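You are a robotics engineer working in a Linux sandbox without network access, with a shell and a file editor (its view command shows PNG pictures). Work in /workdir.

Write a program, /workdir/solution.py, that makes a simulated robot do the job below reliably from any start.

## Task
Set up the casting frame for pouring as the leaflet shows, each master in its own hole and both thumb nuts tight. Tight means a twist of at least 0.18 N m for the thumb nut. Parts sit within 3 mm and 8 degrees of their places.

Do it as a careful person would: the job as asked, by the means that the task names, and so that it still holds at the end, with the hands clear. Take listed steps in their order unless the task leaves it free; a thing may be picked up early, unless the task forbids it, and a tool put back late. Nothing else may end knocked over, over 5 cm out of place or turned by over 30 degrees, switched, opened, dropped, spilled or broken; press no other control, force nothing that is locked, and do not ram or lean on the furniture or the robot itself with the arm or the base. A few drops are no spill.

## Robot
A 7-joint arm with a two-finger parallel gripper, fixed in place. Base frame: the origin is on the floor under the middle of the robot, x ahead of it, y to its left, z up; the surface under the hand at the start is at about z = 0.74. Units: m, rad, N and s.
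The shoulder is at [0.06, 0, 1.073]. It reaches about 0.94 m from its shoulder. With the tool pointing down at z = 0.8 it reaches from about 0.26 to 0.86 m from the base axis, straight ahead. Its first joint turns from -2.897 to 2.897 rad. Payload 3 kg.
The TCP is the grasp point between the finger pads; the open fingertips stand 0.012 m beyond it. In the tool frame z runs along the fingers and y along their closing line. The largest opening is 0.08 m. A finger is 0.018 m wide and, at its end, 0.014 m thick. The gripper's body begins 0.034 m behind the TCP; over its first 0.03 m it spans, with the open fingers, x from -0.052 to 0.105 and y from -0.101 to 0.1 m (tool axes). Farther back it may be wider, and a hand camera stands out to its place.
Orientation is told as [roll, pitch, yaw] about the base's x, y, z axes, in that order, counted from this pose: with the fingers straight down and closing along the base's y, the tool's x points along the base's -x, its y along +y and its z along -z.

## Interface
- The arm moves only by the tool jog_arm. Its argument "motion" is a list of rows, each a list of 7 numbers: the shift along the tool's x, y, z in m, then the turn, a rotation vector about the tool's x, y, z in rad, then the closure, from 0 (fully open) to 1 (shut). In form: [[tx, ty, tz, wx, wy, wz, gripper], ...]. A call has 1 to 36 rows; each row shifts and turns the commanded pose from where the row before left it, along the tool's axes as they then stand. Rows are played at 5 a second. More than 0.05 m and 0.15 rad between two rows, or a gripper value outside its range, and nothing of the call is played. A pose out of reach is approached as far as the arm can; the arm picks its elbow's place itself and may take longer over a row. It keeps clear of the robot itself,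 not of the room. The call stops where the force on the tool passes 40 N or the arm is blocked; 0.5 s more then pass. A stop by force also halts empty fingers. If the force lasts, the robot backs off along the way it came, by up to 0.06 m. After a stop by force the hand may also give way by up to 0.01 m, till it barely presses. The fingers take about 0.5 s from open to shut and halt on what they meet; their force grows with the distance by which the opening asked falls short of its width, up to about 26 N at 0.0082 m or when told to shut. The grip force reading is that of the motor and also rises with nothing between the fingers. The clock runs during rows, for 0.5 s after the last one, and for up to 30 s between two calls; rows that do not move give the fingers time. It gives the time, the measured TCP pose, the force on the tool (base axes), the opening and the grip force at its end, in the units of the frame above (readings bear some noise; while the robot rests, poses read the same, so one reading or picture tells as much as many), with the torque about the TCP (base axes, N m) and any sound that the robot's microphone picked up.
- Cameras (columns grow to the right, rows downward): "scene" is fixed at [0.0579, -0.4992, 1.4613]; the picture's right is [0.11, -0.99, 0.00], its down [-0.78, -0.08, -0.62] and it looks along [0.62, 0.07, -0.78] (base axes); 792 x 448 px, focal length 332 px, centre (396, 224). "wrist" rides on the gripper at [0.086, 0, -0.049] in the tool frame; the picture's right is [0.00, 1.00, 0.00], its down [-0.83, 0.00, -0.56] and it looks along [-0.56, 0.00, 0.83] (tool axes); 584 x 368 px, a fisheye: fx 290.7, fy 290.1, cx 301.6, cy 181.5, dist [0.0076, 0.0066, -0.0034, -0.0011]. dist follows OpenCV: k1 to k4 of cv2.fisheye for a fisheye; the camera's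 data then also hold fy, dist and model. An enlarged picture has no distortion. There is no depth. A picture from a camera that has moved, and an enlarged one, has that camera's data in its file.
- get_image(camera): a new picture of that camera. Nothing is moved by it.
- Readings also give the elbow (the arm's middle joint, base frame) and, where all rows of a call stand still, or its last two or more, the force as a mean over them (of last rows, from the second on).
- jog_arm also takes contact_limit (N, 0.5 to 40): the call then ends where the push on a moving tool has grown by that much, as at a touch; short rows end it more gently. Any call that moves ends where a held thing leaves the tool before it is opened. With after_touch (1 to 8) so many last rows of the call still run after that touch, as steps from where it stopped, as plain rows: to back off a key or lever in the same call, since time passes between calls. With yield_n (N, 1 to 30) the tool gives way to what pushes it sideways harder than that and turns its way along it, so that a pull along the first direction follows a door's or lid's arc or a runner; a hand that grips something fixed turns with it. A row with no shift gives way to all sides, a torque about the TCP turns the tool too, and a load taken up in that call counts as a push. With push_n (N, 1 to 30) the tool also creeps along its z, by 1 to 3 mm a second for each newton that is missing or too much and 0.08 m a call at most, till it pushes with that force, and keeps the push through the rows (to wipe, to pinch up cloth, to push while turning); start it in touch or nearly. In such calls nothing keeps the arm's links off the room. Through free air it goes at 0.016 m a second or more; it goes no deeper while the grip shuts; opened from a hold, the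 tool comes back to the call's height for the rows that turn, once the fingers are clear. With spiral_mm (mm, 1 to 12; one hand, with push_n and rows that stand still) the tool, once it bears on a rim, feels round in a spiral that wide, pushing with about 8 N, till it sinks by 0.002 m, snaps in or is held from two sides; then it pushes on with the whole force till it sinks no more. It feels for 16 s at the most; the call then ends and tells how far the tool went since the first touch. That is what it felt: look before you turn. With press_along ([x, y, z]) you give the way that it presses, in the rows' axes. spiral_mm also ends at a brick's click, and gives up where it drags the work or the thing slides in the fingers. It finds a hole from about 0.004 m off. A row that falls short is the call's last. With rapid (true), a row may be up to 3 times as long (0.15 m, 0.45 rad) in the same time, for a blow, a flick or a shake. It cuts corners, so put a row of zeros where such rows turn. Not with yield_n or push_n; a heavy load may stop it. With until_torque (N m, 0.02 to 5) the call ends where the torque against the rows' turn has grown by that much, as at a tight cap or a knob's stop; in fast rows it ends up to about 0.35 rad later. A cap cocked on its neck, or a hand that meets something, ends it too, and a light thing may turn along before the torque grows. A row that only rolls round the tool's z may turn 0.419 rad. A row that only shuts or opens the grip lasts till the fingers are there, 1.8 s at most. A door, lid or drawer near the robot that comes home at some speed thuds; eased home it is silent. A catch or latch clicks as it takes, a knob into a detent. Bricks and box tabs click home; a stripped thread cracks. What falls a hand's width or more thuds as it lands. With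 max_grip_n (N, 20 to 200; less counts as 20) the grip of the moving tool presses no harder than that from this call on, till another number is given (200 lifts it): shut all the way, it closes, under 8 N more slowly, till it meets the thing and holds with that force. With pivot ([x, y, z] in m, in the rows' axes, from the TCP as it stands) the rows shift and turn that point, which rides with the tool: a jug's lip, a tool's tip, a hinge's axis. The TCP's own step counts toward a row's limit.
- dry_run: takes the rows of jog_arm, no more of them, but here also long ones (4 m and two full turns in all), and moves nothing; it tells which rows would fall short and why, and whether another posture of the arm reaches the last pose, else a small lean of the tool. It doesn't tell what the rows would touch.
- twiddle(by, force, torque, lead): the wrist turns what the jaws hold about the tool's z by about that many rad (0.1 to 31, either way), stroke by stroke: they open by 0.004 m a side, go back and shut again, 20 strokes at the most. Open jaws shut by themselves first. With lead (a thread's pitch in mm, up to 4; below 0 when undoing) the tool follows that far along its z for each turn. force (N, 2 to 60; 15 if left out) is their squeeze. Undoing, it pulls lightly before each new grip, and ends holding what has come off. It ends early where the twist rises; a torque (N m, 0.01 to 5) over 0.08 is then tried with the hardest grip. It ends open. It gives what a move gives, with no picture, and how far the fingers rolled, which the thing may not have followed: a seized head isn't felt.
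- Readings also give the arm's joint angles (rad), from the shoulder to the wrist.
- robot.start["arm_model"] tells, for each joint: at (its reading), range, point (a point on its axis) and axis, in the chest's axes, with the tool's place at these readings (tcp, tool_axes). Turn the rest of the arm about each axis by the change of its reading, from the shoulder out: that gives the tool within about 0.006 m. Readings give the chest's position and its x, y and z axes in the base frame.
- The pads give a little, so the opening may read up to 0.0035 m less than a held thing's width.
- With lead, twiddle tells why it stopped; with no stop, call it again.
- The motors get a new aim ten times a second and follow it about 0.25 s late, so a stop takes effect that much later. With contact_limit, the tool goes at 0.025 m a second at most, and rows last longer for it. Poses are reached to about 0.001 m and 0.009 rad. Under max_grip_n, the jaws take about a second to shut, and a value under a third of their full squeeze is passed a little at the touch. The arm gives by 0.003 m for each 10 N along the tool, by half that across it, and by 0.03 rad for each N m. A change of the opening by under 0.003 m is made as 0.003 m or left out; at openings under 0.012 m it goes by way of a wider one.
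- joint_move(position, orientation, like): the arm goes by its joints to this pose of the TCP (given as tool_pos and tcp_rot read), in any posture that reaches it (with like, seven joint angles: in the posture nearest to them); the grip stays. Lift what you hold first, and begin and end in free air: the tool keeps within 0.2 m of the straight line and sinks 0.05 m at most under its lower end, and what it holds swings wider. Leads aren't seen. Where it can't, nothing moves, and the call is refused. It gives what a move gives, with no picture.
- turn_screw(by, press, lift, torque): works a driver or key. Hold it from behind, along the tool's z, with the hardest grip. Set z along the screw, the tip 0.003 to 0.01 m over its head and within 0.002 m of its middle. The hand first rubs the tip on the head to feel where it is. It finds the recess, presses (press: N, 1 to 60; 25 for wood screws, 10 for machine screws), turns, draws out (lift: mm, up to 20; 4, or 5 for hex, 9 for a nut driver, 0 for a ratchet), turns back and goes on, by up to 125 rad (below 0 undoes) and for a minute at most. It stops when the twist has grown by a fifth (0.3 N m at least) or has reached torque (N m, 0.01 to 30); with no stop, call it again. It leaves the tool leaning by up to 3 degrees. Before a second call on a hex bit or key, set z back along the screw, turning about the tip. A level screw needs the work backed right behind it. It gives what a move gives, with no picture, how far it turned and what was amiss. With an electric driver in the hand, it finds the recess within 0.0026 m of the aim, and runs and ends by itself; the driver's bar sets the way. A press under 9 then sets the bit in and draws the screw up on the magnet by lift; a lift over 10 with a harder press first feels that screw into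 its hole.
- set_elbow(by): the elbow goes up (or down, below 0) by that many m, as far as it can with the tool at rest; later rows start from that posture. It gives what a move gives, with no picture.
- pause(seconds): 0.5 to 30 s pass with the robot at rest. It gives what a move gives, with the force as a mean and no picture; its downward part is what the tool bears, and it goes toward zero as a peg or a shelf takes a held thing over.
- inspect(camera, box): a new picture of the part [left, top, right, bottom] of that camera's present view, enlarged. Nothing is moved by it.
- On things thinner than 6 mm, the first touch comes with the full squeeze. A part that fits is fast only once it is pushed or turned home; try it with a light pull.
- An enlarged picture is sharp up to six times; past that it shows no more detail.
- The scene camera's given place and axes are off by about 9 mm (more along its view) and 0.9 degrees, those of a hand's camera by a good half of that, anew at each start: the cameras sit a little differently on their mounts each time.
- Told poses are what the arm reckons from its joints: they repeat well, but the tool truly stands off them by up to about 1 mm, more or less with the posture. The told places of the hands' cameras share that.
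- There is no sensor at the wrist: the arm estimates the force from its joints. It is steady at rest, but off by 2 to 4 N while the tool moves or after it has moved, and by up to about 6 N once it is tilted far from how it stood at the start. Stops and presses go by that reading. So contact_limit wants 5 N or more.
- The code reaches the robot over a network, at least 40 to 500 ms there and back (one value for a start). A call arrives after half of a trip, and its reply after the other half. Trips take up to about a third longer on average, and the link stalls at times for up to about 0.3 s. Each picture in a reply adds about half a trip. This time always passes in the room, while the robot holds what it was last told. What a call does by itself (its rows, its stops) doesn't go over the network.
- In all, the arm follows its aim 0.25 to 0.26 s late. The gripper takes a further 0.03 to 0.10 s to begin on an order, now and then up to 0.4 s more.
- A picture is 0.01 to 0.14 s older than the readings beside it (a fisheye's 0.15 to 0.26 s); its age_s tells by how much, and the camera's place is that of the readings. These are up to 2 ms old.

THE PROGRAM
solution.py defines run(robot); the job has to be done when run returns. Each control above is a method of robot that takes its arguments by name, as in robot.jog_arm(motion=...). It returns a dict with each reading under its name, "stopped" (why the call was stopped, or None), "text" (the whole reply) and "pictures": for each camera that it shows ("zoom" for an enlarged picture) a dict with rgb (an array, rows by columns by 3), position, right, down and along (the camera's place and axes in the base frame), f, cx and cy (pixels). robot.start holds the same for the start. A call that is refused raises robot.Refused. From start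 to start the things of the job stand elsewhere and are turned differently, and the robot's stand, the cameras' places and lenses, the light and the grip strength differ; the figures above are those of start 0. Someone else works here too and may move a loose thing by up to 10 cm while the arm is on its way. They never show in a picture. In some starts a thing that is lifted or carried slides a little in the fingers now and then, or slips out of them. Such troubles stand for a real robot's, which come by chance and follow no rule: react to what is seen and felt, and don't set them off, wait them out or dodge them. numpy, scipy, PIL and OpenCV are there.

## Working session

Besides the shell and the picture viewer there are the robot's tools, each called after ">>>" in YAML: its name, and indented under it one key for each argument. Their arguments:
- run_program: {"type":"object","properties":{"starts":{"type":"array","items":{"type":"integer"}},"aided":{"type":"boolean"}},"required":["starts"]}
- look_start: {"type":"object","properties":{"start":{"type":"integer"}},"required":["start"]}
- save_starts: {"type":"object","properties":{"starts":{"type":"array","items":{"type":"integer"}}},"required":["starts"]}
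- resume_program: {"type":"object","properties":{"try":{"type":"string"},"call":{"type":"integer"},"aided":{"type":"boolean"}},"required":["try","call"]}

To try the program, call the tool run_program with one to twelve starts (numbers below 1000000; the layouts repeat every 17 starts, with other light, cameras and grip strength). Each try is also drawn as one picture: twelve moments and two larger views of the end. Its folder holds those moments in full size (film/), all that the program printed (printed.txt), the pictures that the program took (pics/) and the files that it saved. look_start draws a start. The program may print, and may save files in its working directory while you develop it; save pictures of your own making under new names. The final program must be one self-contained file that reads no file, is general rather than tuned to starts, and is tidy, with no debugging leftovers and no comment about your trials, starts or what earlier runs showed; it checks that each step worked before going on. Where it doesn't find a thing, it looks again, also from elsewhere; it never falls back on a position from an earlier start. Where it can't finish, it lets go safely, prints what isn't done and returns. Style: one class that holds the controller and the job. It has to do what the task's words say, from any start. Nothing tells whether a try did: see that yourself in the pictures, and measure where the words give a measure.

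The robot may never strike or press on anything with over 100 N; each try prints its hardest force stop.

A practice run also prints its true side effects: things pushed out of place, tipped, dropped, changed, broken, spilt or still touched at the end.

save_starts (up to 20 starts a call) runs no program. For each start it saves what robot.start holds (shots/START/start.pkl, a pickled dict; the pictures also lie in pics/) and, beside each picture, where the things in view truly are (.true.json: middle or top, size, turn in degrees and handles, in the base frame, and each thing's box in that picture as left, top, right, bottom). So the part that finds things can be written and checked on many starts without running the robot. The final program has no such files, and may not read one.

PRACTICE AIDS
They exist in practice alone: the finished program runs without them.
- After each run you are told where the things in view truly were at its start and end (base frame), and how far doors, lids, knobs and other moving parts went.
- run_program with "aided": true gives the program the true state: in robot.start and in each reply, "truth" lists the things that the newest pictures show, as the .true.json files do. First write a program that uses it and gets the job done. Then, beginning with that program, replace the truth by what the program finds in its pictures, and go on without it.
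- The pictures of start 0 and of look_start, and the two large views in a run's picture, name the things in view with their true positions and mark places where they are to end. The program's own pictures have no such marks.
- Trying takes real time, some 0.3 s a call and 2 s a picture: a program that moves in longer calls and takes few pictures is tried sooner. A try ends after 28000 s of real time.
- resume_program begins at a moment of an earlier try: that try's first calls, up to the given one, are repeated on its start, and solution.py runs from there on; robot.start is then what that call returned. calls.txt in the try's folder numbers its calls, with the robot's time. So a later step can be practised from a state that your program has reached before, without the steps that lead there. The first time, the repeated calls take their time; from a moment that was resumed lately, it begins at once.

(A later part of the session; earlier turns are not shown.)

```bash
cd /workdir && cat src/c_arm.py src/d_see.py
```

```text
class Setback(Exception):
    """A move or a check went wrong, and the part has to be taken up anew."""


class Unfinished(Exception):
    """The job can't go on."""


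class FrameSetter:
    """The controller and the job."""

    def __init__(self, robot):
        self.robot = robot
        self.reading = robot.start
        self.closure = 0.0
        self.offset = np.zeros(6)
        self.mount = np.eye(4)
        self.gains = np.ones(3, np.float32)
        self.table = 0.74
        self.plate = self.leaflet = self.bare = self.raised = None
        self.parts = [SimpleNamespace(name=name, kind=KINDS[name], step=step, pose=None, done=False, moves=0, tried=[], missed=[],
                                      place=upright(np.array(at) * MM, np.radians(turn)))
                      for step, places in enumerate(STEPS) for name, *at, turn in places]
        self.held = self.in_hand = self.gripped = self.contact = None
        self.plate_drawn = 0.0
        self.unsure, self.tight, self.reviewed = True, False, 1
        self.known_grasps = {}
        self.lens = self.make_view(robot.start["pictures"]["wrist"])

    # ---- The arm

    def told_pose(self):
        turn = Rotation.from_euler("xyz", self.reading["tcp_rot"]).as_rotvec()
        return pose(self.reading["tool_pos"], turn) @ FINGERS_DOWN

    def tool(self):
        """The tool's pose in the frame in which the wrist camera's place is told."""
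        tool = self.told_pose()
        tool[:3, :3] = pose(turn=self.offset[3:])[:3, :3] @ tool[:3, :3]
        return shifted(tool, self.offset[:3])

    def jog(self, path, step=0.045, rest=0, **options):
        """Goes through these poses in straight lines. Tells why it was stopped, or None."""
        rows, here = [], self.tool()
        for goal in path:
            move = inverse(here) @ goal
            shift, turn = move[:3, 3], turn_of(move)
            count = int(max(1, np.ceil(norm(shift) / step), np.ceil(norm(turn) / min(0.14, 12 * step))))
            for row in range(count):
                along = pose(turn=turn * row / count)[:3, :3].T @ shift / count
                rows.append([*map(float, along), *map(float, turn / count), self.closure])
            here = goal
        rows += [[0.0] * 6 + [self.closure]] * rest
        for first in range(0, len(rows), 36):
            self.reading = self.robot.jog_arm(motion=rows[first:first + 36], **options)
            if self.reading["stopped"]:
                break
        return self.reading["stopped"]

    def set_opening(self, opening, **options):
        self.closure = float(np.clip(1 - opening / 0.08, 0, 1))
        self.jog([], rest=1, **options)

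    def links(self, angles):
        """Tool places and axes, and the joints' axes and points, for rows of joint angles."""
        model = self.robot.start["arm_model"]
        axes, origin = np.tile(np.eye(3), (len(angles), 1, 1)), np.tile(self.robot.start["chest position"], (len(angles), 1))
        joint_axes, joint_points = [], []
        for joint, (axis, point, at) in enumerate(zip(model["axis"], np.array(model["point"]), model["at"])):
            axis = np.array(axis) / norm(axis)
            joint_axes.append(axes @ axis)
            joint_points.append(axes @ point + origin)
            axes = axes @ Rotation.from_rotvec(np.outer(angles[:, joint] - at, axis)).as_matrix()
            origin = joint_points[-1] - axes @ point
        return (axes @ np.array(model["tcp"]) + origin, axes @ np.array(model["tool_axes"]).T,
                np.stack(joint_axes, 1), np.stack(joint_points, 1))

    def postures(self, tools):
        """Joint angles for these tool poses, and which of the poses are within easy reach."""
        tools = np.array(tools)
        limits = np.array(self.robot.start["arm_model"]["range"]) + [0.15, -0.15]
        limits[3, 0] = 0.68
        usual = np.array([[course[0], 0.4, 0, 1.9, 0, 0.8, -course[5]] for course in map(to_course, tools)])
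        angles = np.clip(usual, *limits.T)
        free = np.ones(angles.shape)
        for _ in range(40):
            place, axes, joint_axes, joint_points = self.links(angles)
            error = np.c_[tools[:, :3, 3] - place, 0.3 * turn_of(tools[:, :3, :3] @ axes.transpose(0, 2, 1))]
            rates = np.concatenate([np.cross(joint_axes, place[:, None] - joint_points), 0.3 * joint_axes], 2)
            rates *= free[..., None]
            step = (rates @ np.linalg.solve(rates.transpose(0, 2, 1) @ rates + 2e-4 * np.eye(6), error[..., None]))[..., 0]
            wanted = angles + step / np.maximum(1, np.abs(step).max(1, keepdims=True) / 0.3)
            angles = np.clip(wanted, *limits.T)
            free = np.where(angles == wanted, 1.0, 0.3)
        return angles, (norm(error) < 0.7 * MM) & (np.abs(angles[:, 2]) < 0.7)

    # ---- Pictures

    def make_view(self, picture):
        told = pose(picture["position"])
        left, _, right = np.linalg.svd(np.array([picture["right"], picture["down"], picture["along"]]).T)
        told[:3, :3] = left @ right
        return SimpleNamespace(rgb=picture["rgb"], told=told, tool=told @ inverse(CAMERA), opening=self.reading["width"],
                               focal=np.array([picture["f"], picture.get("fy", picture["f"])]), dist=picture.get("dist"),
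                               centre=np.array([picture["cx"], picture["cy"]]), maps={})

    def snap(self, point=None, radius=None):
        """A wrist picture: the whole of it, or enlarged to this radius around a point."""
        if point is None:
            view = self.make_view(self.robot.get_image(camera="wrist")["pictures"]["wrist"])
        else:
            self.lens.told = self.tool() @ CAMERA
            size = np.array(self.lens.rgb.shape[1::-1])
            half = np.clip(self.lens.focal[0] * np.arctan(radius / norm(point - self.lens.told[:3, 3])), 48, 165)
            middle = np.clip(self.project(self.lens, point), half, size - half)
            box = [int(edge) for edge in (*(middle - half), *(middle + half))]
            view = self.make_view(self.robot.inspect(camera="wrist", box=box)["pictures"]["zoom"])
        told = self.told_pose()
        seen = np.r_[view.tool[:3, 3] - told[:3, 3], turn_of(view.tool @ inverse(told))]
        self.offset += 0.4 * (seen - self.offset)
        return view

    def camera(self, view):
        return view.told @ self.mount

    def project(self, view, points):
        camera = self.camera(view)
        local = (np.asarray(points) - camera[:3, 3]) @ camera[:3, :3]
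        if view.dist is None:
            return view.centre + view.focal * local[..., :2] / np.maximum(local[..., 2:], 1e-3)
        radius = norm(local[..., :2])[..., None] + 1e-12
        angle = np.arctan2(radius, local[..., 2:])
        bent = angle * np.polyval([*view.dist[::-1], 1], np.minimum(angle, 1.4) ** 2)
        return view.centre + view.focal * local[..., :2] * bent / radius

    def rays(self, view, pixels):
        flat = (np.asarray(pixels, float) - view.centre) / view.focal
        if view.dist is not None:
            bent = angle = norm(flat)[..., None] + 1e-12
            for _ in range(5):
                angle = bent / np.polyval([*view.dist[::-1], 1], angle ** 2)
            flat = flat * np.tan(np.minimum(angle, 1.5)) / bent
        local = np.concatenate([flat, np.ones_like(flat[..., :1])], -1)
        return local / norm(local)[..., None] @ self.camera(view)[:3, :3].T

    def on_level(self, view, pixels, height):
        origin, rays = self.camera(view)[:3, 3], self.rays(view, pixels)
        return origin + rays * (height - origin[2]) / np.minimum(rays[..., 2:], -1e-3)

    def balance(self, views):
        """Takes the camera's colour cast from the table's wood."""
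        colours = np.vstack([view.rgb[::4, ::4].reshape(-1, 3) for view in views]) + 1.0
        ratios = colours / colours[:, 1:2]
        wood = (np.abs(np.log(ratios / WOOD_RATIOS)) < [0.15, 1, 0.2]).all(1) & (colours[:, 1] > 40)
        if wood.any():
            self.gains = (WOOD_RATIOS / np.median(ratios[wood], 0)).astype(np.float32)

    def smooth(self, view):
        if "smooth" not in view.maps:
            view.maps["smooth"] = cv2.GaussianBlur(view.rgb.astype(np.float32), (0, 0), 0.8) * self.gains
        return view.maps["smooth"]

    def colour(self, view, name):
        """1 where the picture has this colour, else 0."""
        if "tones" not in view.maps:
            hue, saturation, value = cv2.split(cv2.cvtColor(self.smooth(view), cv2.COLOR_RGB2HSV))
            wood = (hue > 28) & (hue < 46) & (saturation > 0.28) & (saturation < 0.55)
            view.maps["tones"] = hue, saturation, value / (np.median(value[wood]) if wood.mean() > 0.03 else 150)
        if " or " in name:
            return np.maximum.reduce([self.colour(view, either) for either in name.split(" or ")])
        if name not in view.maps:
            hue, saturation, value = view.maps["tones"]
            first, last, dull, rich, dark, bright = COLOURS[name]
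            view.maps[name] = (((hue - first) % 360 <= last - first) & (saturation >= dull) & (saturation <= rich)
                               & (value >= dark) & (value <= bright)).astype(np.uint8)
        return view.maps[name]

    @staticmethod
    def read(image, pixels):
        pixels = np.asarray(pixels, np.float32)
        return cv2.remap(image, pixels[..., 0], pixels[..., 1], cv2.INTER_LINEAR, borderMode=cv2.BORDER_REPLICATE)

    @staticmethod
    def look_up(image, pixels, beyond):
        column, row = np.moveaxis(np.round(np.clip(pixels, -9, 9999)).astype(int), -1, 0)
        inside = (column >= 0) & (row >= 0) & (column < image.shape[1]) & (row < image.shape[0])
        return np.where(inside, image[row * inside, column * inside], beyond)

    def metres_per_pixel(self, view, points):
        return norm(points - self.camera(view)[:3, 3]) / view.focal[0]

    def outline(self, view, pieces, placed):
        """A shape's silhouette, with points on its rim (in the shape's frame), their pixels and outward normals."""
        mask = np.zeros(view.rgb.shape[:2], np.uint8)
        to_camera = inverse(self.camera(view)) @ placed
        rims = [(np.zeros((0, 3)), np.zeros((0, 2)), np.zeros((0, 2)))]
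        for piece in pieces:
            piece = before_lens(piece, carry(to_camera, piece)[:, 2] - 0.01)
            if len(piece) < 4:
                continue
            local = carry(to_camera, piece)
            flat = (local[:, :2] / local[:, 2:] * view.focal).astype(np.float32)
            loop = cv2.convexHull(flat, returnPoints=False)[:, 0]
            loop = np.r_[loop, loop[0]]
            run = np.r_[0, np.cumsum(norm(np.diff(local[loop] / norm(local[loop])[:, None], axis=0)))] * view.focal[0]
            stops = np.linspace(0, run[-1], int(np.clip(run[-1] / 3, 12, 500)), endpoint=False)
            points = np.stack([np.interp(np.r_[stops, run[:-1]], run, column) for column in piece[loop].T], 1)
            pixels = np.clip(self.project(view, carry(placed, points)), -3000, 3000)
            cv2.fillPoly(mask, [np.round(pixels[np.argsort(np.r_[stops, run[:-1]])] * 16).astype(np.int32)], 1, shift=4)
            points, pixels = points[:len(stops)], pixels[:len(stops)]
            along = np.roll(pixels, -1, 0) - np.roll(pixels, 1, 0)
            rims.append((points, pixels, along[:, ::-1] * [1, -1] / (norm(along)[:, None] + 1e-9)))
        points, pixels, normals = map(np.vstack, zip(*rims))
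        outer = self.look_up(mask, pixels + 2 * normals, 1) == 0
        return mask, points[outer], pixels[outer], normals[outer]

    def hand_cover(self, view):
        if "hand" not in view.maps:
            mask = self.outline(view, [*fingers(view.opening), block((-24, 24), (-104, 104), (-50, -34))], view.tool)[0]
            mask = cv2.dilate(mask, np.ones((int(view.focal[0] / 45) | 1,) * 2))
            if view.dist is not None:
                rows, columns = np.indices(mask.shape)
                mask[np.hypot(columns - view.centre[0], rows - view.centre[1]) > 0.98 * view.focal[0]] = 1
            view.maps["hand"] = mask
        return view.maps["hand"]

    def cover(self, view, behind, *subjects):
        """The pixels in which the hand, or something known that stands before this point, is in the way."""
        mask, eye = self.hand_cover(view).copy(), self.camera(view)[:3, 3]
        things = [(part.kind.pieces, part.pose, part.kind.skin[::11]) for part in self.parts
                  if part.pose is not None and not any(part is subject for subject in subjects)]
        if self.plate is not None:
            things += [([stud], self.plate, stud) for stud in STUDS]
        for pieces, placed, points in things:
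            sights = carry(placed, points) - eye
            if behind is None or norm(sights[(sights @ (behind - eye) / norm(sights)).argmax()]) < norm(behind - eye):
                mask |= cv2.dilate(self.outline(view, pieces, placed)[0], np.ones((5, 5)))
        return mask

    def lookalikes(self, view, shape=None, subject=None):
        """The pixels of the hand, of the leaflet, which shows all colours, and of the other known parts of a sort."""
        mask = self.hand_cover(view).copy()
        twins = [(shape, part.pose) for part in self.parts if part.kind is shape and part is not subject]
        for sort, placed in [*twins, (LEAFLET, self.leaflet)]:
            if placed is not None:
                mask |= cv2.dilate(self.outline(view, sort.pieces, placed)[0], np.ones((5, 5)))
        return mask

    def share_in_view(self, view, hidden, part):
        mask = self.outline(view, part.kind.pieces, part.pose)[0]
        return (mask > hidden).sum() / max(mask.sum(), 1)

    # ---- Fitting shapes to pictures

    @staticmethod
    def peak_offset(strength, index):
        rows = np.arange(len(index))
        index = np.clip(index, 1, strength.shape[1] - 2)
        before, at, after = (strength[rows, index + step] for step in (-1, 0, 1))
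        return index + np.clip(0.5 * (after - before) / np.maximum(2 * at - before - after, 1e-6), -1, 1)

    def match_rim(self, view, shape, placed, hidden, reach, by_colour):
        """Pairs the points on a part's rim with the picture's nearest edges, of its colour or of any kind."""
        _, points, pixels, normals = self.outline(view, shape.pieces, placed)
        clear = (self.look_up(hidden, pixels + 3 * normals, 1) | self.look_up(hidden, pixels - 3 * normals, 1)) == 0
        clear &= points[:, 2] > shape.sunk
        points, pixels, normals = points[clear], pixels[clear], normals[clear]
        if len(points) < 5:
            return None
        scale = self.metres_per_pixel(view, carry(placed, points))
        span = max(reach / np.median(scale), 2.5)
        steps = np.linspace(-span - 2, span + 2, 31)
        line = pixels[:, None] + steps[:, None] * normals[:, None]
        if by_colour:
            profile = self.read(self.colour(view, shape.colour).astype(np.float32), line)
            strength, least = -ndimage.gaussian_filter1d(profile, 2, axis=1, order=1, mode="nearest"), 0.08
        else:
            strength, least = norm(np.gradient(self.read(self.smooth(view), line), steps, axis=1)), 3.0
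        index = (strength * np.exp(-0.5 * (steps / span) ** 2)).argmax(1)
        found = (strength[np.arange(len(index)), index] > least) & (index > 0) & (index < 30)
        offsets = steps[0] + self.peak_offset(strength, index) * (steps[1] - steps[0])
        return SimpleNamespace(view=view, points=points[found], normals=normals[found], scale=scale[found], tried=len(points),
                               edges=(pixels + offsets[:, None] * normals)[found])

    def misfit(self, matches, placed):
        return np.concatenate([((self.project(match.view, carry(placed, match.points)) - match.edges) * match.normals).sum(1)
                               * match.scale for match in matches])

    def solve(self, matches, model, values, spreads, reach):
        """Moves the values that `model` turns into a pose so that the matches fit, as far as their spreads allow."""
        if not matches:
            return values
        noise = np.concatenate([0.12 * MM + 0.25 * match.scale for match in matches])
        share = np.concatenate([np.full(len(match.points), 20 / max(match.tried, 60)) for match in matches])
        for _ in range(3):
            misfit = self.misfit(matches, model(values))
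            slopes = np.stack([self.misfit(matches, model(values + 1e-5 * unit)) - misfit for unit in np.eye(len(values))], 1) / 1e-5
            weights = share / noise ** 2 / (1 + (misfit / (noise + 0.3 * reach)) ** 2) ** 2
            values = values - np.linalg.solve(slopes.T @ (slopes * weights[:, None]) + np.diag(spreads ** -2.0),
                                              slopes.T @ (weights * misfit) + values / spreads ** 2)
        return values

    def agreement(self, matches, placed):
        """The share of the visible edge that the pictures confirm."""
        if not matches:
            return 0.0
        tolerance = np.concatenate([0.3 * MM + 0.5 * match.scale for match in matches])
        return np.exp(-0.5 * (self.misfit(matches, placed) / tolerance) ** 2).sum() / sum(match.tried for match in matches)

    def fit(self, shape, views, covers, start, spreads, frame=None, coarse=(10, 5, 2.5)):
        """Refines a part's pose. The spreads (mm, degrees) tell how far it may be off along and about the frame's axes."""
        frame = pose(start[:3, 3]) if frame is None else frame
        spreads = np.r_[np.array(spreads[:3]) * MM, np.radians(spreads[3:])]

        def model(values):
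            return frame @ pose(values[:3], values[3:]) @ inverse(frame) @ start

        values = np.zeros(6)
        for reach, by_colour in [(reach * MM, True) for reach in coarse] + [(1.5 * MM, False), (0.7 * MM, False), (0.7 * MM, False)]:
            matches = [self.match_rim(view, shape, model(values), hidden, reach, by_colour) for view, hidden in zip(views, covers)]
            matches = [match for match in matches if match]
            values = self.solve(matches, model, values, spreads, reach)
        placed = model(values)
        return placed, self.agreement(matches, placed) * min(1, self.filling(shape, views, covers, placed) / 0.7)

    def filling(self, shape, views, covers, placed):
        """The share of a part's visible silhouette that has its colour."""
        coloured = visible = 0
        for view, hidden in zip(views, covers):
            inside = self.outline(view, shape.pieces, placed)[0] > hidden
            coloured += self.colour(view, "grey" if shape.colour == "white" else shape.colour)[inside].sum()
            visible += inside.sum()
        return coloured / max(visible, 1)

    def guess_poses(self, shape, views, covers, point):
        """Poses in which a part would touch the planes that graze the patches of its colour around this point."""
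        normals, levels = [], []
        for view, hidden in zip(views, covers):
            patch = cv2.morphologyEx(self.colour(view, shape.colour) & ~hidden, cv2.MORPH_OPEN, np.ones((2, 2)))
            labels = cv2.connectedComponents(patch)[1]
            rows, columns = np.nonzero(labels)
            away = norm(np.c_[columns, rows] - self.project(view, point)) * self.metres_per_pixel(view, point)
            near = labels[rows, columns][away < shape.radius]
            if len(near) < 20:
                continue
            pixels = np.c_[columns, rows][(labels[rows, columns] == np.bincount(near).argmax()) & (away < 2.2 * shape.radius)]
            for way in map(heading, np.arange(20) * np.pi / 10):
                extreme = pixels[(pixels @ way[:2]).argmax()]
                if not self.look_up(hidden, extreme + 3 * way[:2], 1):
                    normal = np.cross(*self.rays(view, [extreme, extreme + [way[1], -way[0]]]))
                    normals.append(normal / norm(normal))
                    levels.append(normals[-1] @ self.camera(view)[:3, 3])
        if len(normals) < 20:
            return []
        normals = np.array(normals)
        turns = self.attitudes(shape)
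        room = levels - (np.einsum("hij,ki->hkj", turns, normals) @ shape.corners[::len(shape.corners) // 250 + 1].T).max(2)
        weights = np.ones(room.shape)
        for _ in range(4):
            places = np.linalg.solve(np.einsum("hk,ki,kj->hij", weights, normals, normals) + 1e-6 * np.eye(3),
                                     ((weights * room) @ normals)[..., None])[..., 0]
            errors = np.abs(places @ normals.T - room)
            weights = 1 / (1 + errors / MM)
        guesses = []
        for best in np.argsort(np.minimum(errors, 4 * MM).mean(1))[:150]:
            guess = pose(places[best], turn_of(turns[best]))
            if len(guesses) < 5 and all(self.turn_between(shape, guess, other) > 0.6 for other in guesses):
                guesses.append(guess)
        return guesses

    @staticmethod
    def attitudes(shape):
        """The turns from which a part's pose is guessed. Walls and the bar rest with their length about level, or on end."""
        if not shape.small:
            rolls = range(0, 181 if shape.family == "wall" else 91, 15)
            return Rotation.from_euler("ZYX", list(product(range(0, 360, 6), (-30, -15, 0, 15, 30, 90), rolls)), degrees=True).as_matrix()
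        spins = np.arange(0, 360 // shape.turns, 20) if shape.turns else [0]
        angles = [(way, tilt, spin) for tilt in (0, 35, 60, 80, 100, 180) for spin in spins
                  for way in (np.arange(0, 360, 20) if tilt % 180 else (0, 10))]
        return Rotation.from_euler("ZXZ", angles, degrees=True).as_matrix()

    @staticmethod
    def nearest_twin(shape, wanted, actual):
        """Of the poses that look the same as the wanted one, the one that is turned most like the actual one."""
        between = inverse(wanted) @ actual
        spin = np.arctan2(between[1, 0] - between[0, 1], between[0, 0] + between[1, 1])
        if shape.turns:
            spin = np.round(spin * shape.turns / (2 * np.pi)) * 2 * np.pi / shape.turns
        return wanted @ upright((0, 0, 0), spin)

    def turn_between(self, shape, one, other):
        return norm(turn_of(inverse(self.nearest_twin(shape, one, other)) @ other))

    def plausibility(self, shape, placed):
        """Speaks for a part that stands, and that rests on the table; a small one may also rest in a hole or on the plate."""
        gap = carry(placed, shape.corners)[:, 2].min() - self.table
        if shape.small:
            return -25 * min(*np.abs(gap - np.array([0, 10 * MM, PLATE_TOP])), 4 * MM) - 0.03 * (tilt_of(placed) > 0.5)
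        return 25 * min(gap, 0) - 0.12 * (tilt_of(placed) > 0.12)

    def fit_anew(self, shape, views, point, remembered, subject=None):
        """The pose that suits the pictures best, however the part stands or lies, and how well it suits them."""
        def best_of(fits):
            return max(fits, key=lambda fit: fit[1] + self.plausibility(shape, fit[0]))

        covers = [self.cover(view, point, subject) for view in views]
        spreads = (9, 9, 9, 9, 9, 20)
        fits = [self.fit(shape, views, covers, start, spreads if shape.small else (9, 9, 3, 1.5, 1.5, 5)) for start in remembered]
        fits += [self.fit(shape, views, covers, start, (2, 2, 2, 3, 3, 5), coarse=()) for start in remembered]
        if shape.small or best_of(fits)[1] < 0.7 or tilt_of(best_of(fits)[0]) > 0.12:
            others = [hidden | self.lookalikes(view, shape, subject) for view, hidden in zip(views, covers)]
            guesses = [pose((*point[:2], self.table))] * shape.small + self.guess_poses(shape, views, others, point)
            fits += [self.fit(shape, views, covers, start, spreads) for start in guesses]
        placed, score = best_of(fits)
        if score > 0.25:
            turns = [eighths * np.pi / 4 * UP for eighths in range(1, 8) if shape.turns == 1]
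            turns += [(np.pi, 0, 0)] * bool(shape.family in ("wall", "nut") and tilt_of(placed) > 0.12)
            turned = [self.fit(shape, views, covers, placed @ about(shape.middle, turn), spreads, coarse=(4, 3)) for turn in turns]
            placed, score = best_of([(placed, score), *turned])
        face = 2 if shape.small else np.abs(placed[2, :3]).argmax()
        skew = np.cross(placed[:3, face], np.sign(placed[2, face]) * UP)
        level = about(carry(placed, shape.middle), skew) @ placed
        gap = carry(level, shape.corners)[:, 2].min() - self.table
        if norm(skew) < 0.06 and abs(gap) < 2 * MM:
            placed, score = self.fit(shape, views, covers, shifted(level, -gap * UP), (9, 9, 0.1, 0.1, 0.1, 20), coarse=())
        return placed, score

    # ---- The plate

    def search_plate(self, view, hidden, plate):
        """The plate's pose within 2 cm and 4 degrees of this one that lays its edges on the picture's."""
        across, down = np.meshgrid(np.arange(-145, 146), np.arange(-93, 94))
        level = np.stack([across * MM, down * MM, np.full(across.shape, PLATE_TOP)], -1)
        pixels = self.project(view, carry(plate, level))
        image, clear = self.read(self.smooth(view), pixels), self.look_up(hidden, pixels, 1) == 0
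        slopes = [ndimage.gaussian_filter(np.minimum(norm(np.gradient(image, axis=axis)), 15) * clear, 0.8) for axis in (1, 0)]
        slopes = [(slope - ndimage.uniform_filter(slope, 15)).astype(np.float32) for slope in slopes]
        best = (-np.inf, plate)
        for yaw in np.radians(np.arange(-4, 4.1, 0.8)):
            columns, rows = np.round(carry(upright((0, 0, 0), yaw), PLATE_EDGES)[:, :2].T / MM + [[127], [78]]).astype(int)
            total = 0
            for axis, slope in enumerate(slopes):
                template = np.zeros((157, 255), np.float32)
                template[rows, columns] = PLATE_EDGE_NORMALS[:, axis] ** 2
                total = total + cv2.matchTemplate(slope, template, cv2.TM_CCORR)
            _, score, _, (column, row) = cv2.minMaxLoc(total)
            if score > best[0]:
                best = score, plate @ upright(((column - 18) * MM, (row - 15) * MM, 0), yaw)
        return best[1]

    def match_plate(self, view, hidden, plate, reach):
        """Pairs the plate's edge points with the first edge that is met on the way off the flat top."""
        steps = np.linspace(-reach - 0.4 * MM, reach + 0.4 * MM, 33)
        sideways = np.cross(PLATE_EDGE_NORMALS, UP)
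        lines = PLATE_EDGES[:, None] + steps[:, None] * PLATE_EDGE_NORMALS[:, None]
        pixels = self.project(view, carry(plate, lines))
        along = self.project(view, carry(plate, PLATE_EDGES + 0.5 * MM * sideways)) - pixels[:, 16]
        profile = sum(self.read(self.smooth(view), pixels + side * along[:, None]) for side in (-2, -1, 0, 1, 2)) / 5
        strength = norm(np.gradient(profile, axis=1)) / (norm(pixels[:, 17] - pixels[:, 16])[:, None] + 1e-6)
        peaks = ((strength[:, 1:-1] >= strength[:, :-2]) & (strength[:, 1:-1] > strength[:, 2:])
                 & (strength[:, 1:-1] > np.maximum(3.5, 0.4 * strength.max(1, keepdims=True))))
        offsets = steps[0] + self.peak_offset(strength, peaks.argmax(1) + 1) * (steps[1] - steps[0])
        edges = self.project(view, carry(plate, PLATE_EDGES + offsets[:, None] * PLATE_EDGE_NORMALS))
        clear = (self.look_up(hidden, pixels[:, ::8], 1) == 0).all(1)
        found = clear & peaks.any(1)
        return SimpleNamespace(view=view, points=PLATE_EDGES[found], edges=edges[found], tried=max(clear.sum(), 40),
                               normals=(along[:, ::-1] * [1, -1] / (norm(along)[:, None] + 1e-9))[found],
                               scale=self.metres_per_pixel(view, carry(plate, PLATE_EDGES[found])))

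    def fit_plate(self, views, start, spreads=LEVEL):
        """The plate's pose in these pictures, how well it suits them, and the matches."""
        covers = [self.cover(view, None) for view in views]
        start = self.search_plate(views[0], covers[0], start)
        spreads = np.r_[np.array(spreads[:3]) * MM, np.radians(spreads[3:])]
        values = np.zeros(6)
        for reach in 1.8 * MM, 1.2 * MM, 0.9 * MM:
            matches = [self.match_plate(view, hidden, start @ pose(values[:3], values[3:]), reach) for view, hidden in zip(views, covers)]
            values = self.solve(matches, lambda moved: start @ pose(moved[:3], moved[3:]), values, spreads, 0.5 * reach)
        plate = start @ pose(values[:3], values[3:])
        return plate, self.agreement(matches, plate) * min(1, self.filling(PLATE, views, covers, plate) / 0.7), matches

    def calibrate(self, views):
        """Finds how the wrist camera really sits, from pictures of the plate taken from several sides."""
        fits = [self.fit_plate([view], self.plate, (9, 9, 9, 1.5, 1.5, 5)) for view in views]
        matches = [fit[2][0] for fit in fits if fit[1] > 0.3]
        if len(matches) < 3:
            return False
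        start, values = self.plate, np.zeros(12)
        spreads = np.r_[20 * MM, 20 * MM, 4 * MM, 1e-3, 1e-3, 0.1, [8 * MM] * 3, [0.015] * 3]

        def model(values):
            self.mount = pose(values[6:9], values[9:])
            return start @ pose(values[:3], values[3:6])

        for reach in 40 * MM, 10 * MM, 2 * MM:
            values = self.solve(matches, model, values, spreads, reach)
        for reach in 1.5 * MM, 1.0 * MM, 0.9 * MM:
            self.plate = model(values)
            for view in views:
                view.maps.pop("hand", None)
            matches = [self.match_plate(view, self.cover(view, None), self.plate, reach) for view in views]
            values = self.solve(matches, model, values, spreads, 0.5 * reach)
        self.plate = model(values)
        self.table = self.plate[2, 3]
        return self.agreement(matches, self.plate) > 0.35
```

```bash
cd /workdir && cat src/e_survey.py
```

```text
    # ---- Finding things

    def votes(self, views, height, names):
        """For each colour, the share of the pictures that show it over each cell of the map, at this height."""
        points = GRID + (self.table + height) * UP
        hits = {name: np.zeros(GRID.shape[:2], np.float32) for name in {*names, "wood", "grey"}}
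        for view in views:
            near = norm(points - self.camera(view)[:3, 3]) < 0.6
            pixels, misleading = self.project(view, points[near]), self.lookalikes(view)
            for name in hits:
                hidden = misleading if name in names else self.hand_cover(view)
                hits[name][near] += self.look_up(self.colour(view, name) > hidden, pixels, 0)
        plain = hits["wood"] + hits["grey"] + 0.6
        return {name: hits[name] / (plain + hits[name] * (name not in ("wood", "grey", "white"))) for name in hits}

    @staticmethod
    def spots(template, yaws, count, apart=0.016):
        """The best places for a template, which is a list of maps, each with a weight and a rectangle in mm."""
        size = int(max(np.hypot(max(-x0, x1), max(-y0, y1)) for _, _, x0, x1, y0, y1 in template) * MM / CELL) + 1
        offsets = np.stack(np.meshgrid(*[np.arange(-size, size + 1) * CELL / MM] * 2, [0]), -1)[:, :, 0]
        best, best_yaw = np.full(GRID.shape[:2], -np.inf), np.zeros(GRID.shape[:2])
        for yaw in np.radians(yaws):
            x, y, _ = np.moveaxis(carry(upright((0, 0, 0), -yaw), offsets), -1, 0)
            score = 0
            for votes, weight, x0, x1, y0, y1 in template:
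                kernel = np.clip(np.minimum.reduce([x - x0, x1 - x, y - y0, y1 - y]) * MM / CELL + 0.5, 0, 1)
                score = score + cv2.filter2D(votes, -1, weight * kernel / kernel.sum(), borderType=cv2.BORDER_CONSTANT)
            best_yaw[score > best], best = yaw, np.maximum(score, best)
        found = []
        for _ in range(count):
            cell = np.unravel_index(best.argmax(), best.shape)
            found.append((best[cell], upright(GRID[cell], best_yaw[cell])))
            local = carry(inverse(found[-1][1]), GRID)
            best[(np.abs(local[..., 0]) < max(apart, template[0][3] * MM)) & (np.abs(local[..., 1]) < apart)] = -np.inf
        return found

    def showing(self, views, point, count=4):
        """The nearest of these pictures in which the hand leaves the point free."""
        views = [view for view in views if not self.look_up(self.hand_cover(view), self.project(view, point), 1)]
        return sorted(views, key=lambda view: norm(self.camera(view)[:3, 3] - point))[:count]

    def plate_spots(self, views, yaws):
        """Poses at which the maps show a rectangle of the plate's size with a red label."""
        votes = self.votes(views, PLATE_TOP, ["label"])
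        template = [(votes["grey"], 1, -122, 122, -70, 70), (votes["wood"], -1, -122, 122, -70, 70),
                    (votes["label"], 1, -24, 24, -66, -54), (votes["wood"], 0.5, -145, 145, -95, 95)]
        return [shifted(spot, self.table * UP) for score, spot in self.spots(template, yaws, 3, 0.05) if score > 0.4]

    def spot_plate(self, views):
        """Takes the plate to be the first spot whose edges and label the pictures confirm. Tells whether there is one."""
        for spot in self.plate_spots(views, range(0, 360, 4)):
            for view in self.showing(views, spot[:3, 3], 2):
                plate, agreement, _ = self.fit_plate([view], spot, (9, 9, 9, 1.5, 1.5, 5))
                if agreement > 0.5 and self.filling(LABEL, [view], [self.hand_cover(view)], plate) > 0.4:
                    self.plate = upright((*plate[:2, 3], self.table), yaw_of(plate))
                    return True
        return False

    def follow_plate(self, views):
        """Finds the plate again, where it was or where it has been moved to."""
        before = self.plate
        if not self.track_plate(self.showing(views, before[:3, 3], 3)):
            for spot in self.plate_spots(views, np.degrees(yaw_of(before)) + np.arange(-60, 61, 4)):
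                self.move_plate(spot)
                if self.track_plate(self.showing(views, spot[:3, 3], 3)):
                    return
            self.move_plate(before)

    def spot_leaflet(self, views, wood, grey):
        """Looks for the leaflet's foot, a straight end of the bare wood somewhere beyond the plate."""
        wood = np.where((np.abs(carry(inverse(self.plate), GRID)[..., :2]) < [0.125, 0.075]).all(-1), 0.8, wood).astype(np.float32)
        template = [(wood, -1, -205, 205, 4, 60), (wood, 1, -210, 210, -24, -4), (grey, 0.5, -205, 205, 4, 30),
                    (wood, 0.5, 220, 250, -10, 40), (wood, 0.5, -250, -220, -10, 40)]
        bearing = np.degrees(polar(self.plate[:3, 3])[0])
        (score, spot), = self.spots(template, bearing - 90 + np.arange(-70, 70, 2), 1)
        if score > 0.8:
            spot = shifted(spot, self.table * UP)
            views = self.showing(views, spot[:3, 3])
            self.leaflet = self.fit(LEAFLET, views, [self.hand_cover(view) for view in views], spot, (9, 9, 0.1, 0.1, 0.1, 3))[0]

    def candidates(self, shape, votes):
        """Poses at which the maps suggest a part of this sort."""
        def poses(template, yaws, count, height=0):
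            return [shifted(spot, (self.table + height * MM) * UP) for score, spot in self.spots(template, yaws, count) if score > 0.2]

        maps = {height: layer[shape.colour] * self.in_workspace(GRID) for height, layer in votes.items()}
        half, yaws = shape.radius / MM, range(0, 180, 3)
        if shape.family == "wall":
            filled = (maps[22] + maps[34] + 2 * maps[72]) / 4
            yield from poses([(filled, 1, -half, half, -3, 3), (filled, -0.5, -half - 30, half + 30, -16, 16)], yaws, 7, 6)
            for height in 10, 34, 90:
                for spot in poses([(maps[height], 1, -half, half, -30, 30), (maps[height], -1, -half - 30, half + 30, -66, 66)], yaws, 2, height):
                    yield spot @ pose(turn=(np.pi / 2, 0, 0)) @ pose(-shape.middle)
        elif shape.family == "bar":
            on_frame = maps[90] * (norm((GRID - self.plate[:3, 3])[..., :2]) < 0.16)
            for dark, count, height in (maps[10], 6, 0), (on_frame, 1, 81):
                yield from poses([(dark, 1, -half, half, -9, 9), (dark, -1, -150, 150, -30, 30)], yaws, count, height)
        else:
            filled = np.maximum.reduce([maps[10], maps[22], maps[34]])
            yield from poses([(filled, 1, -6, 6, -6, 6), (filled, -1, -34, 34, -34, 34)], [0], 14)

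    def off_leaflet(self, points, margin):
        """Whether points are this far before or beside the leaflet."""
        if self.leaflet is None:
            return True
        x, y, _ = np.moveaxis(carry(inverse(self.leaflet), points), -1, 0)
        return (np.abs(x) > 0.21 + margin) | (y < -margin)

    def in_workspace(self, points):
        return (norm((points - SHOULDER)[..., :2]) < 0.97) & self.off_leaflet(points, 0)

    def is_vacant(self, point):
        """Whether a part that is still to be found could have its middle here."""
        known = [(part.kind, carry(inverse(part.pose), point)) for part in self.parts if part.pose is not None]
        return self.in_workspace(point) and all(
            norm(local - shape.middle) > 13 * MM and norm(local - shape.skin).min() > 5 * MM for shape, local in known)

    def map_table(self, views):
        """Finds the leaflet, the table's bare wood, and the grey racks that stand on it."""
        floor = self.votes(views, 0, [])
        self.spot_leaflet(views, floor["wood"], floor["grey"])
        self.bare = cv2.morphologyEx(np.uint8(floor["wood"] > 0.6), cv2.MORPH_CLOSE, np.ones((3, 3)))
        grey = cv2.morphologyEx(np.uint8(self.votes(views, PLATE_TOP, [])["grey"] > 0.55), cv2.MORPH_CLOSE, np.ones((3, 3)))
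        self.raised = grey & cv2.dilate(cv2.erode(grey, np.ones((9, 9))), np.ones((13, 13))) & self.off_leaflet(GRID, 35 * MM)

    def spot_parts(self, views, least):
        """Gives each part that is not in place the pose that suits the pictures, if that has at least this score.

        Failing a better one, a part is taken to be where it was last seen. Places where it was missed count least.
        """
        loose = [part for part in self.parts if not part.done]
        votes = {height: self.votes(views, height * MM, {part.kind.colour for part in loose}) for height in (10, 22, 34, 72, 90)}
        last_seen = [(part.name, part.pose) for part in loose if part.pose is not None]
        for part in loose:
            part.pose = None
        for name in sorted({part.name for part in loose}, key=lambda name: (-KINDS[name].radius, name)):
            shape, wanted = KINDS[name], [part for part in loose if part.name == name]
            misses = [missed for part in wanted for missed in part.missed]
            doubtful = [(seen, 0.5) for sort, seen in last_seen if sort == name]
            expected = [self.plate @ part.place for part in wanted if part.tried] + [seen for seen, _ in doubtful]
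            for spot in chain(expected, self.candidates(shape, votes)):
                point = carry(spot, shape.middle)
                shown = self.showing(views, point)
                if len(shown) > 1 and self.is_vacant(point):
                    placed, score = self.fit_anew(shape, shown, point, [spot])
                    if any(norm((placed - missed)[:3, 3]) < 20 * MM for missed in misses):
                        score = min(score, 0.4)
                    if score > 0.65:
                        self.assign(wanted, placed)
                    elif score >= least:
                        doubtful.append((placed, score))
                if not wanted:
                    break
            for placed, _ in sorted(doubtful, key=lambda fit: -fit[1]):
                self.assign(wanted, placed)

    def assign(self, wanted, placed):
        """Hands a pose to one of the wanted parts of a sort: to the one whose place it is, if there is one."""
        if wanted and self.is_vacant(carry(placed, wanted[0].kind.middle)):
            at_place = [norm((self.plate @ part.place - placed)[:3, 3]) < 15 * MM for part in wanted]
            wanted.pop(int(np.argmax(at_place))).pose = placed

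    def find_plate(self):
        """Sweeps the table till the plate shows, then measures it and the camera's mount from several sides."""
        for bearing in 0, 0.6, -0.6, 0.3, -0.3, 1.1, -1.1, 1.6, -1.6:
            views = []
            for distance, lean in SURVEY_RINGS[:2 if abs(bearing) < 1 else 1]:
                self.travel(from_course([bearing, distance, self.table + 0.24, 0, lean, 0]))
                views.append(self.snap())
            self.balance(views)
            if self.spot_plate(views):
                middle = carry(self.plate, PLATE_TOP * UP)
                views = []
                for swing, side, lean in CALIBRATION_VIEWS:
                    tools = [about(SHOULDER, swing * UP) @ self.viewpoint(middle, 0.27, side * share, lean) for share in (1, 0.7, 0.4)]
                    views += self.look_from(tools, middle, 0.14)
                if self.calibrate(views):
                    return
                self.mount, self.plate = np.eye(4), None
        raise Unfinished("the plate was not found")

    def survey(self):
        """Looks the table over, from other places each time, till all parts are found."""
        if self.bare is None:
            self.find_plate()
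        views = []
        for shift, wide, least in (0, 1, 0.42), (0.17, 1.1, 0.42), (-0.17, 1.25, 0.35):
            centre = polar(self.plate[:3, 3])[0] + shift
            for way, (distance, lean) in zip((0.36, -0.3), SURVEY_RINGS):
                for bearing in centre + wide * way * np.arange(-2, 3):
                    self.travel(from_course([bearing, distance + 0.2 * shift, self.table + 0.23, 0, lean, 2 * shift]))
                    views.append(self.snap())
            self.balance(views)
            self.follow_plate(views)
            self.map_table(views)
            self.spot_parts(views, least)
            if all(part.pose is not None for part in self.parts):
                return

    def move_plate(self, plate):
        for part in self.parts:
            if part.done:
                part.pose = plate @ inverse(self.plate) @ part.pose
        self.plate = plate

    def track_plate(self, views):
        """Follows the plate's small moves, by its edges or by the walls that hide them. Tells whether it was seen."""
        if not views:
            return False
        boxed = [part for part in self.parts if part.done and part.kind.family in ("master", "wall")]
        walls = [part for part in boxed if part.kind.family == "wall"]
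        if len(walls) < 3:
            plate, agreement, _ = self.fit_plate(views, self.plate)
        else:
            frame = SimpleNamespace(colour="teal or orange", sunk=20 * MM,
                                    pieces=[carry(wall.place, piece) for wall in walls for piece in wall.kind.pieces])
            plate, agreement = self.fit(frame, views, [self.cover(view, None, *boxed) for view in views], self.plate, LEVEL)
        if agreement > 0.4:
            self.move_plate(upright((*plate[:2, 3], self.table), yaw_of(plate)))
        return agreement > 0.4

    @staticmethod
    def viewpoint(point, distance, side, lean):
        """The tool pose from which the camera looks at a point."""
        tool = upright((0, 0, 0), polar(point)[0] + side) @ pose(turn=(0, lean, 0)) @ FINGERS_DOWN
        camera = tool @ CAMERA
        return shifted(tool, point - distance * camera[:3, 2] - camera[:3, 3])

    def look_from(self, tools, point, radius, subject=None):
        """A list with one enlarged picture, from the first of these poses that is free and has a clear view."""
        tools = np.array(tools)
        relief = self.relief(point, subject)
        costs = self.hindrance(shifted(tools, -20 * MM * UP), np.full(len(tools), 0.08), relief)
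        costs[~self.postures(tools)[1] | (tools[:, 2, 3] < self.table + 0.135)] = np.inf
        if subject is not None:
            sight = point + np.linspace(0.06, 0.7, 60)[:, None] * ((tools @ CAMERA)[:, None, :3, 3] - point)
            costs += 3 * (self.clearance(sight, relief)[0] < 0)
        if not np.isfinite(costs).any():
            return []
        self.travel(tools[np.argmin(costs + 0.01 * np.arange(len(tools)))])
        return [self.snap(point, radius)]

    def close_ups(self, point, radius, subject):
        """Enlarged pictures of a point from the left, the front and the right."""
        views = []
        oblique = (1.0, 0.1), (1.4, 0.3), (0.8, -0.1), (1.0, 0.45), (0.6, -0.3), (0.4, -0.5)
        choices = [oblique, [(0, lean) for lean in (-0.25, 0, 0.3, -0.45, -0.6)], [(-side, lean) for side, lean in oblique]]
        for choice in choices[::1 if to_course(self.tool())[5] > 0 else -1]:
            tools = [self.viewpoint(point, distance, *way) for way in choice for distance in (0.24, 0.3)]
            views += self.look_from(tools, point, radius, subject)
        return views

    def locate(self, part):
        """Measures a part from close by."""
        shape = part.kind
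        point = carry(part.pose, shape.middle)
        views = self.close_ups(point, shape.radius + 25 * MM, part)
        if len(views) < 2:
            raise Setback(f"the {part.name} can't be seen from two sides")
        place = self.plate @ part.place
        expected = [part.pose, place] if norm((place - part.pose)[:3, 3]) < 15 * MM else [part.pose]
        placed, score = self.fit_anew(shape, views, point, expected, part)
        if score < 0.5:
            self.lose(part, "is not where it was")
        part.pose = placed

    @staticmethod
    def lose(part, how):
        part.missed.append(part.pose)
        part.pose = None
        raise Setback(f"the {part.name} {how}")
```

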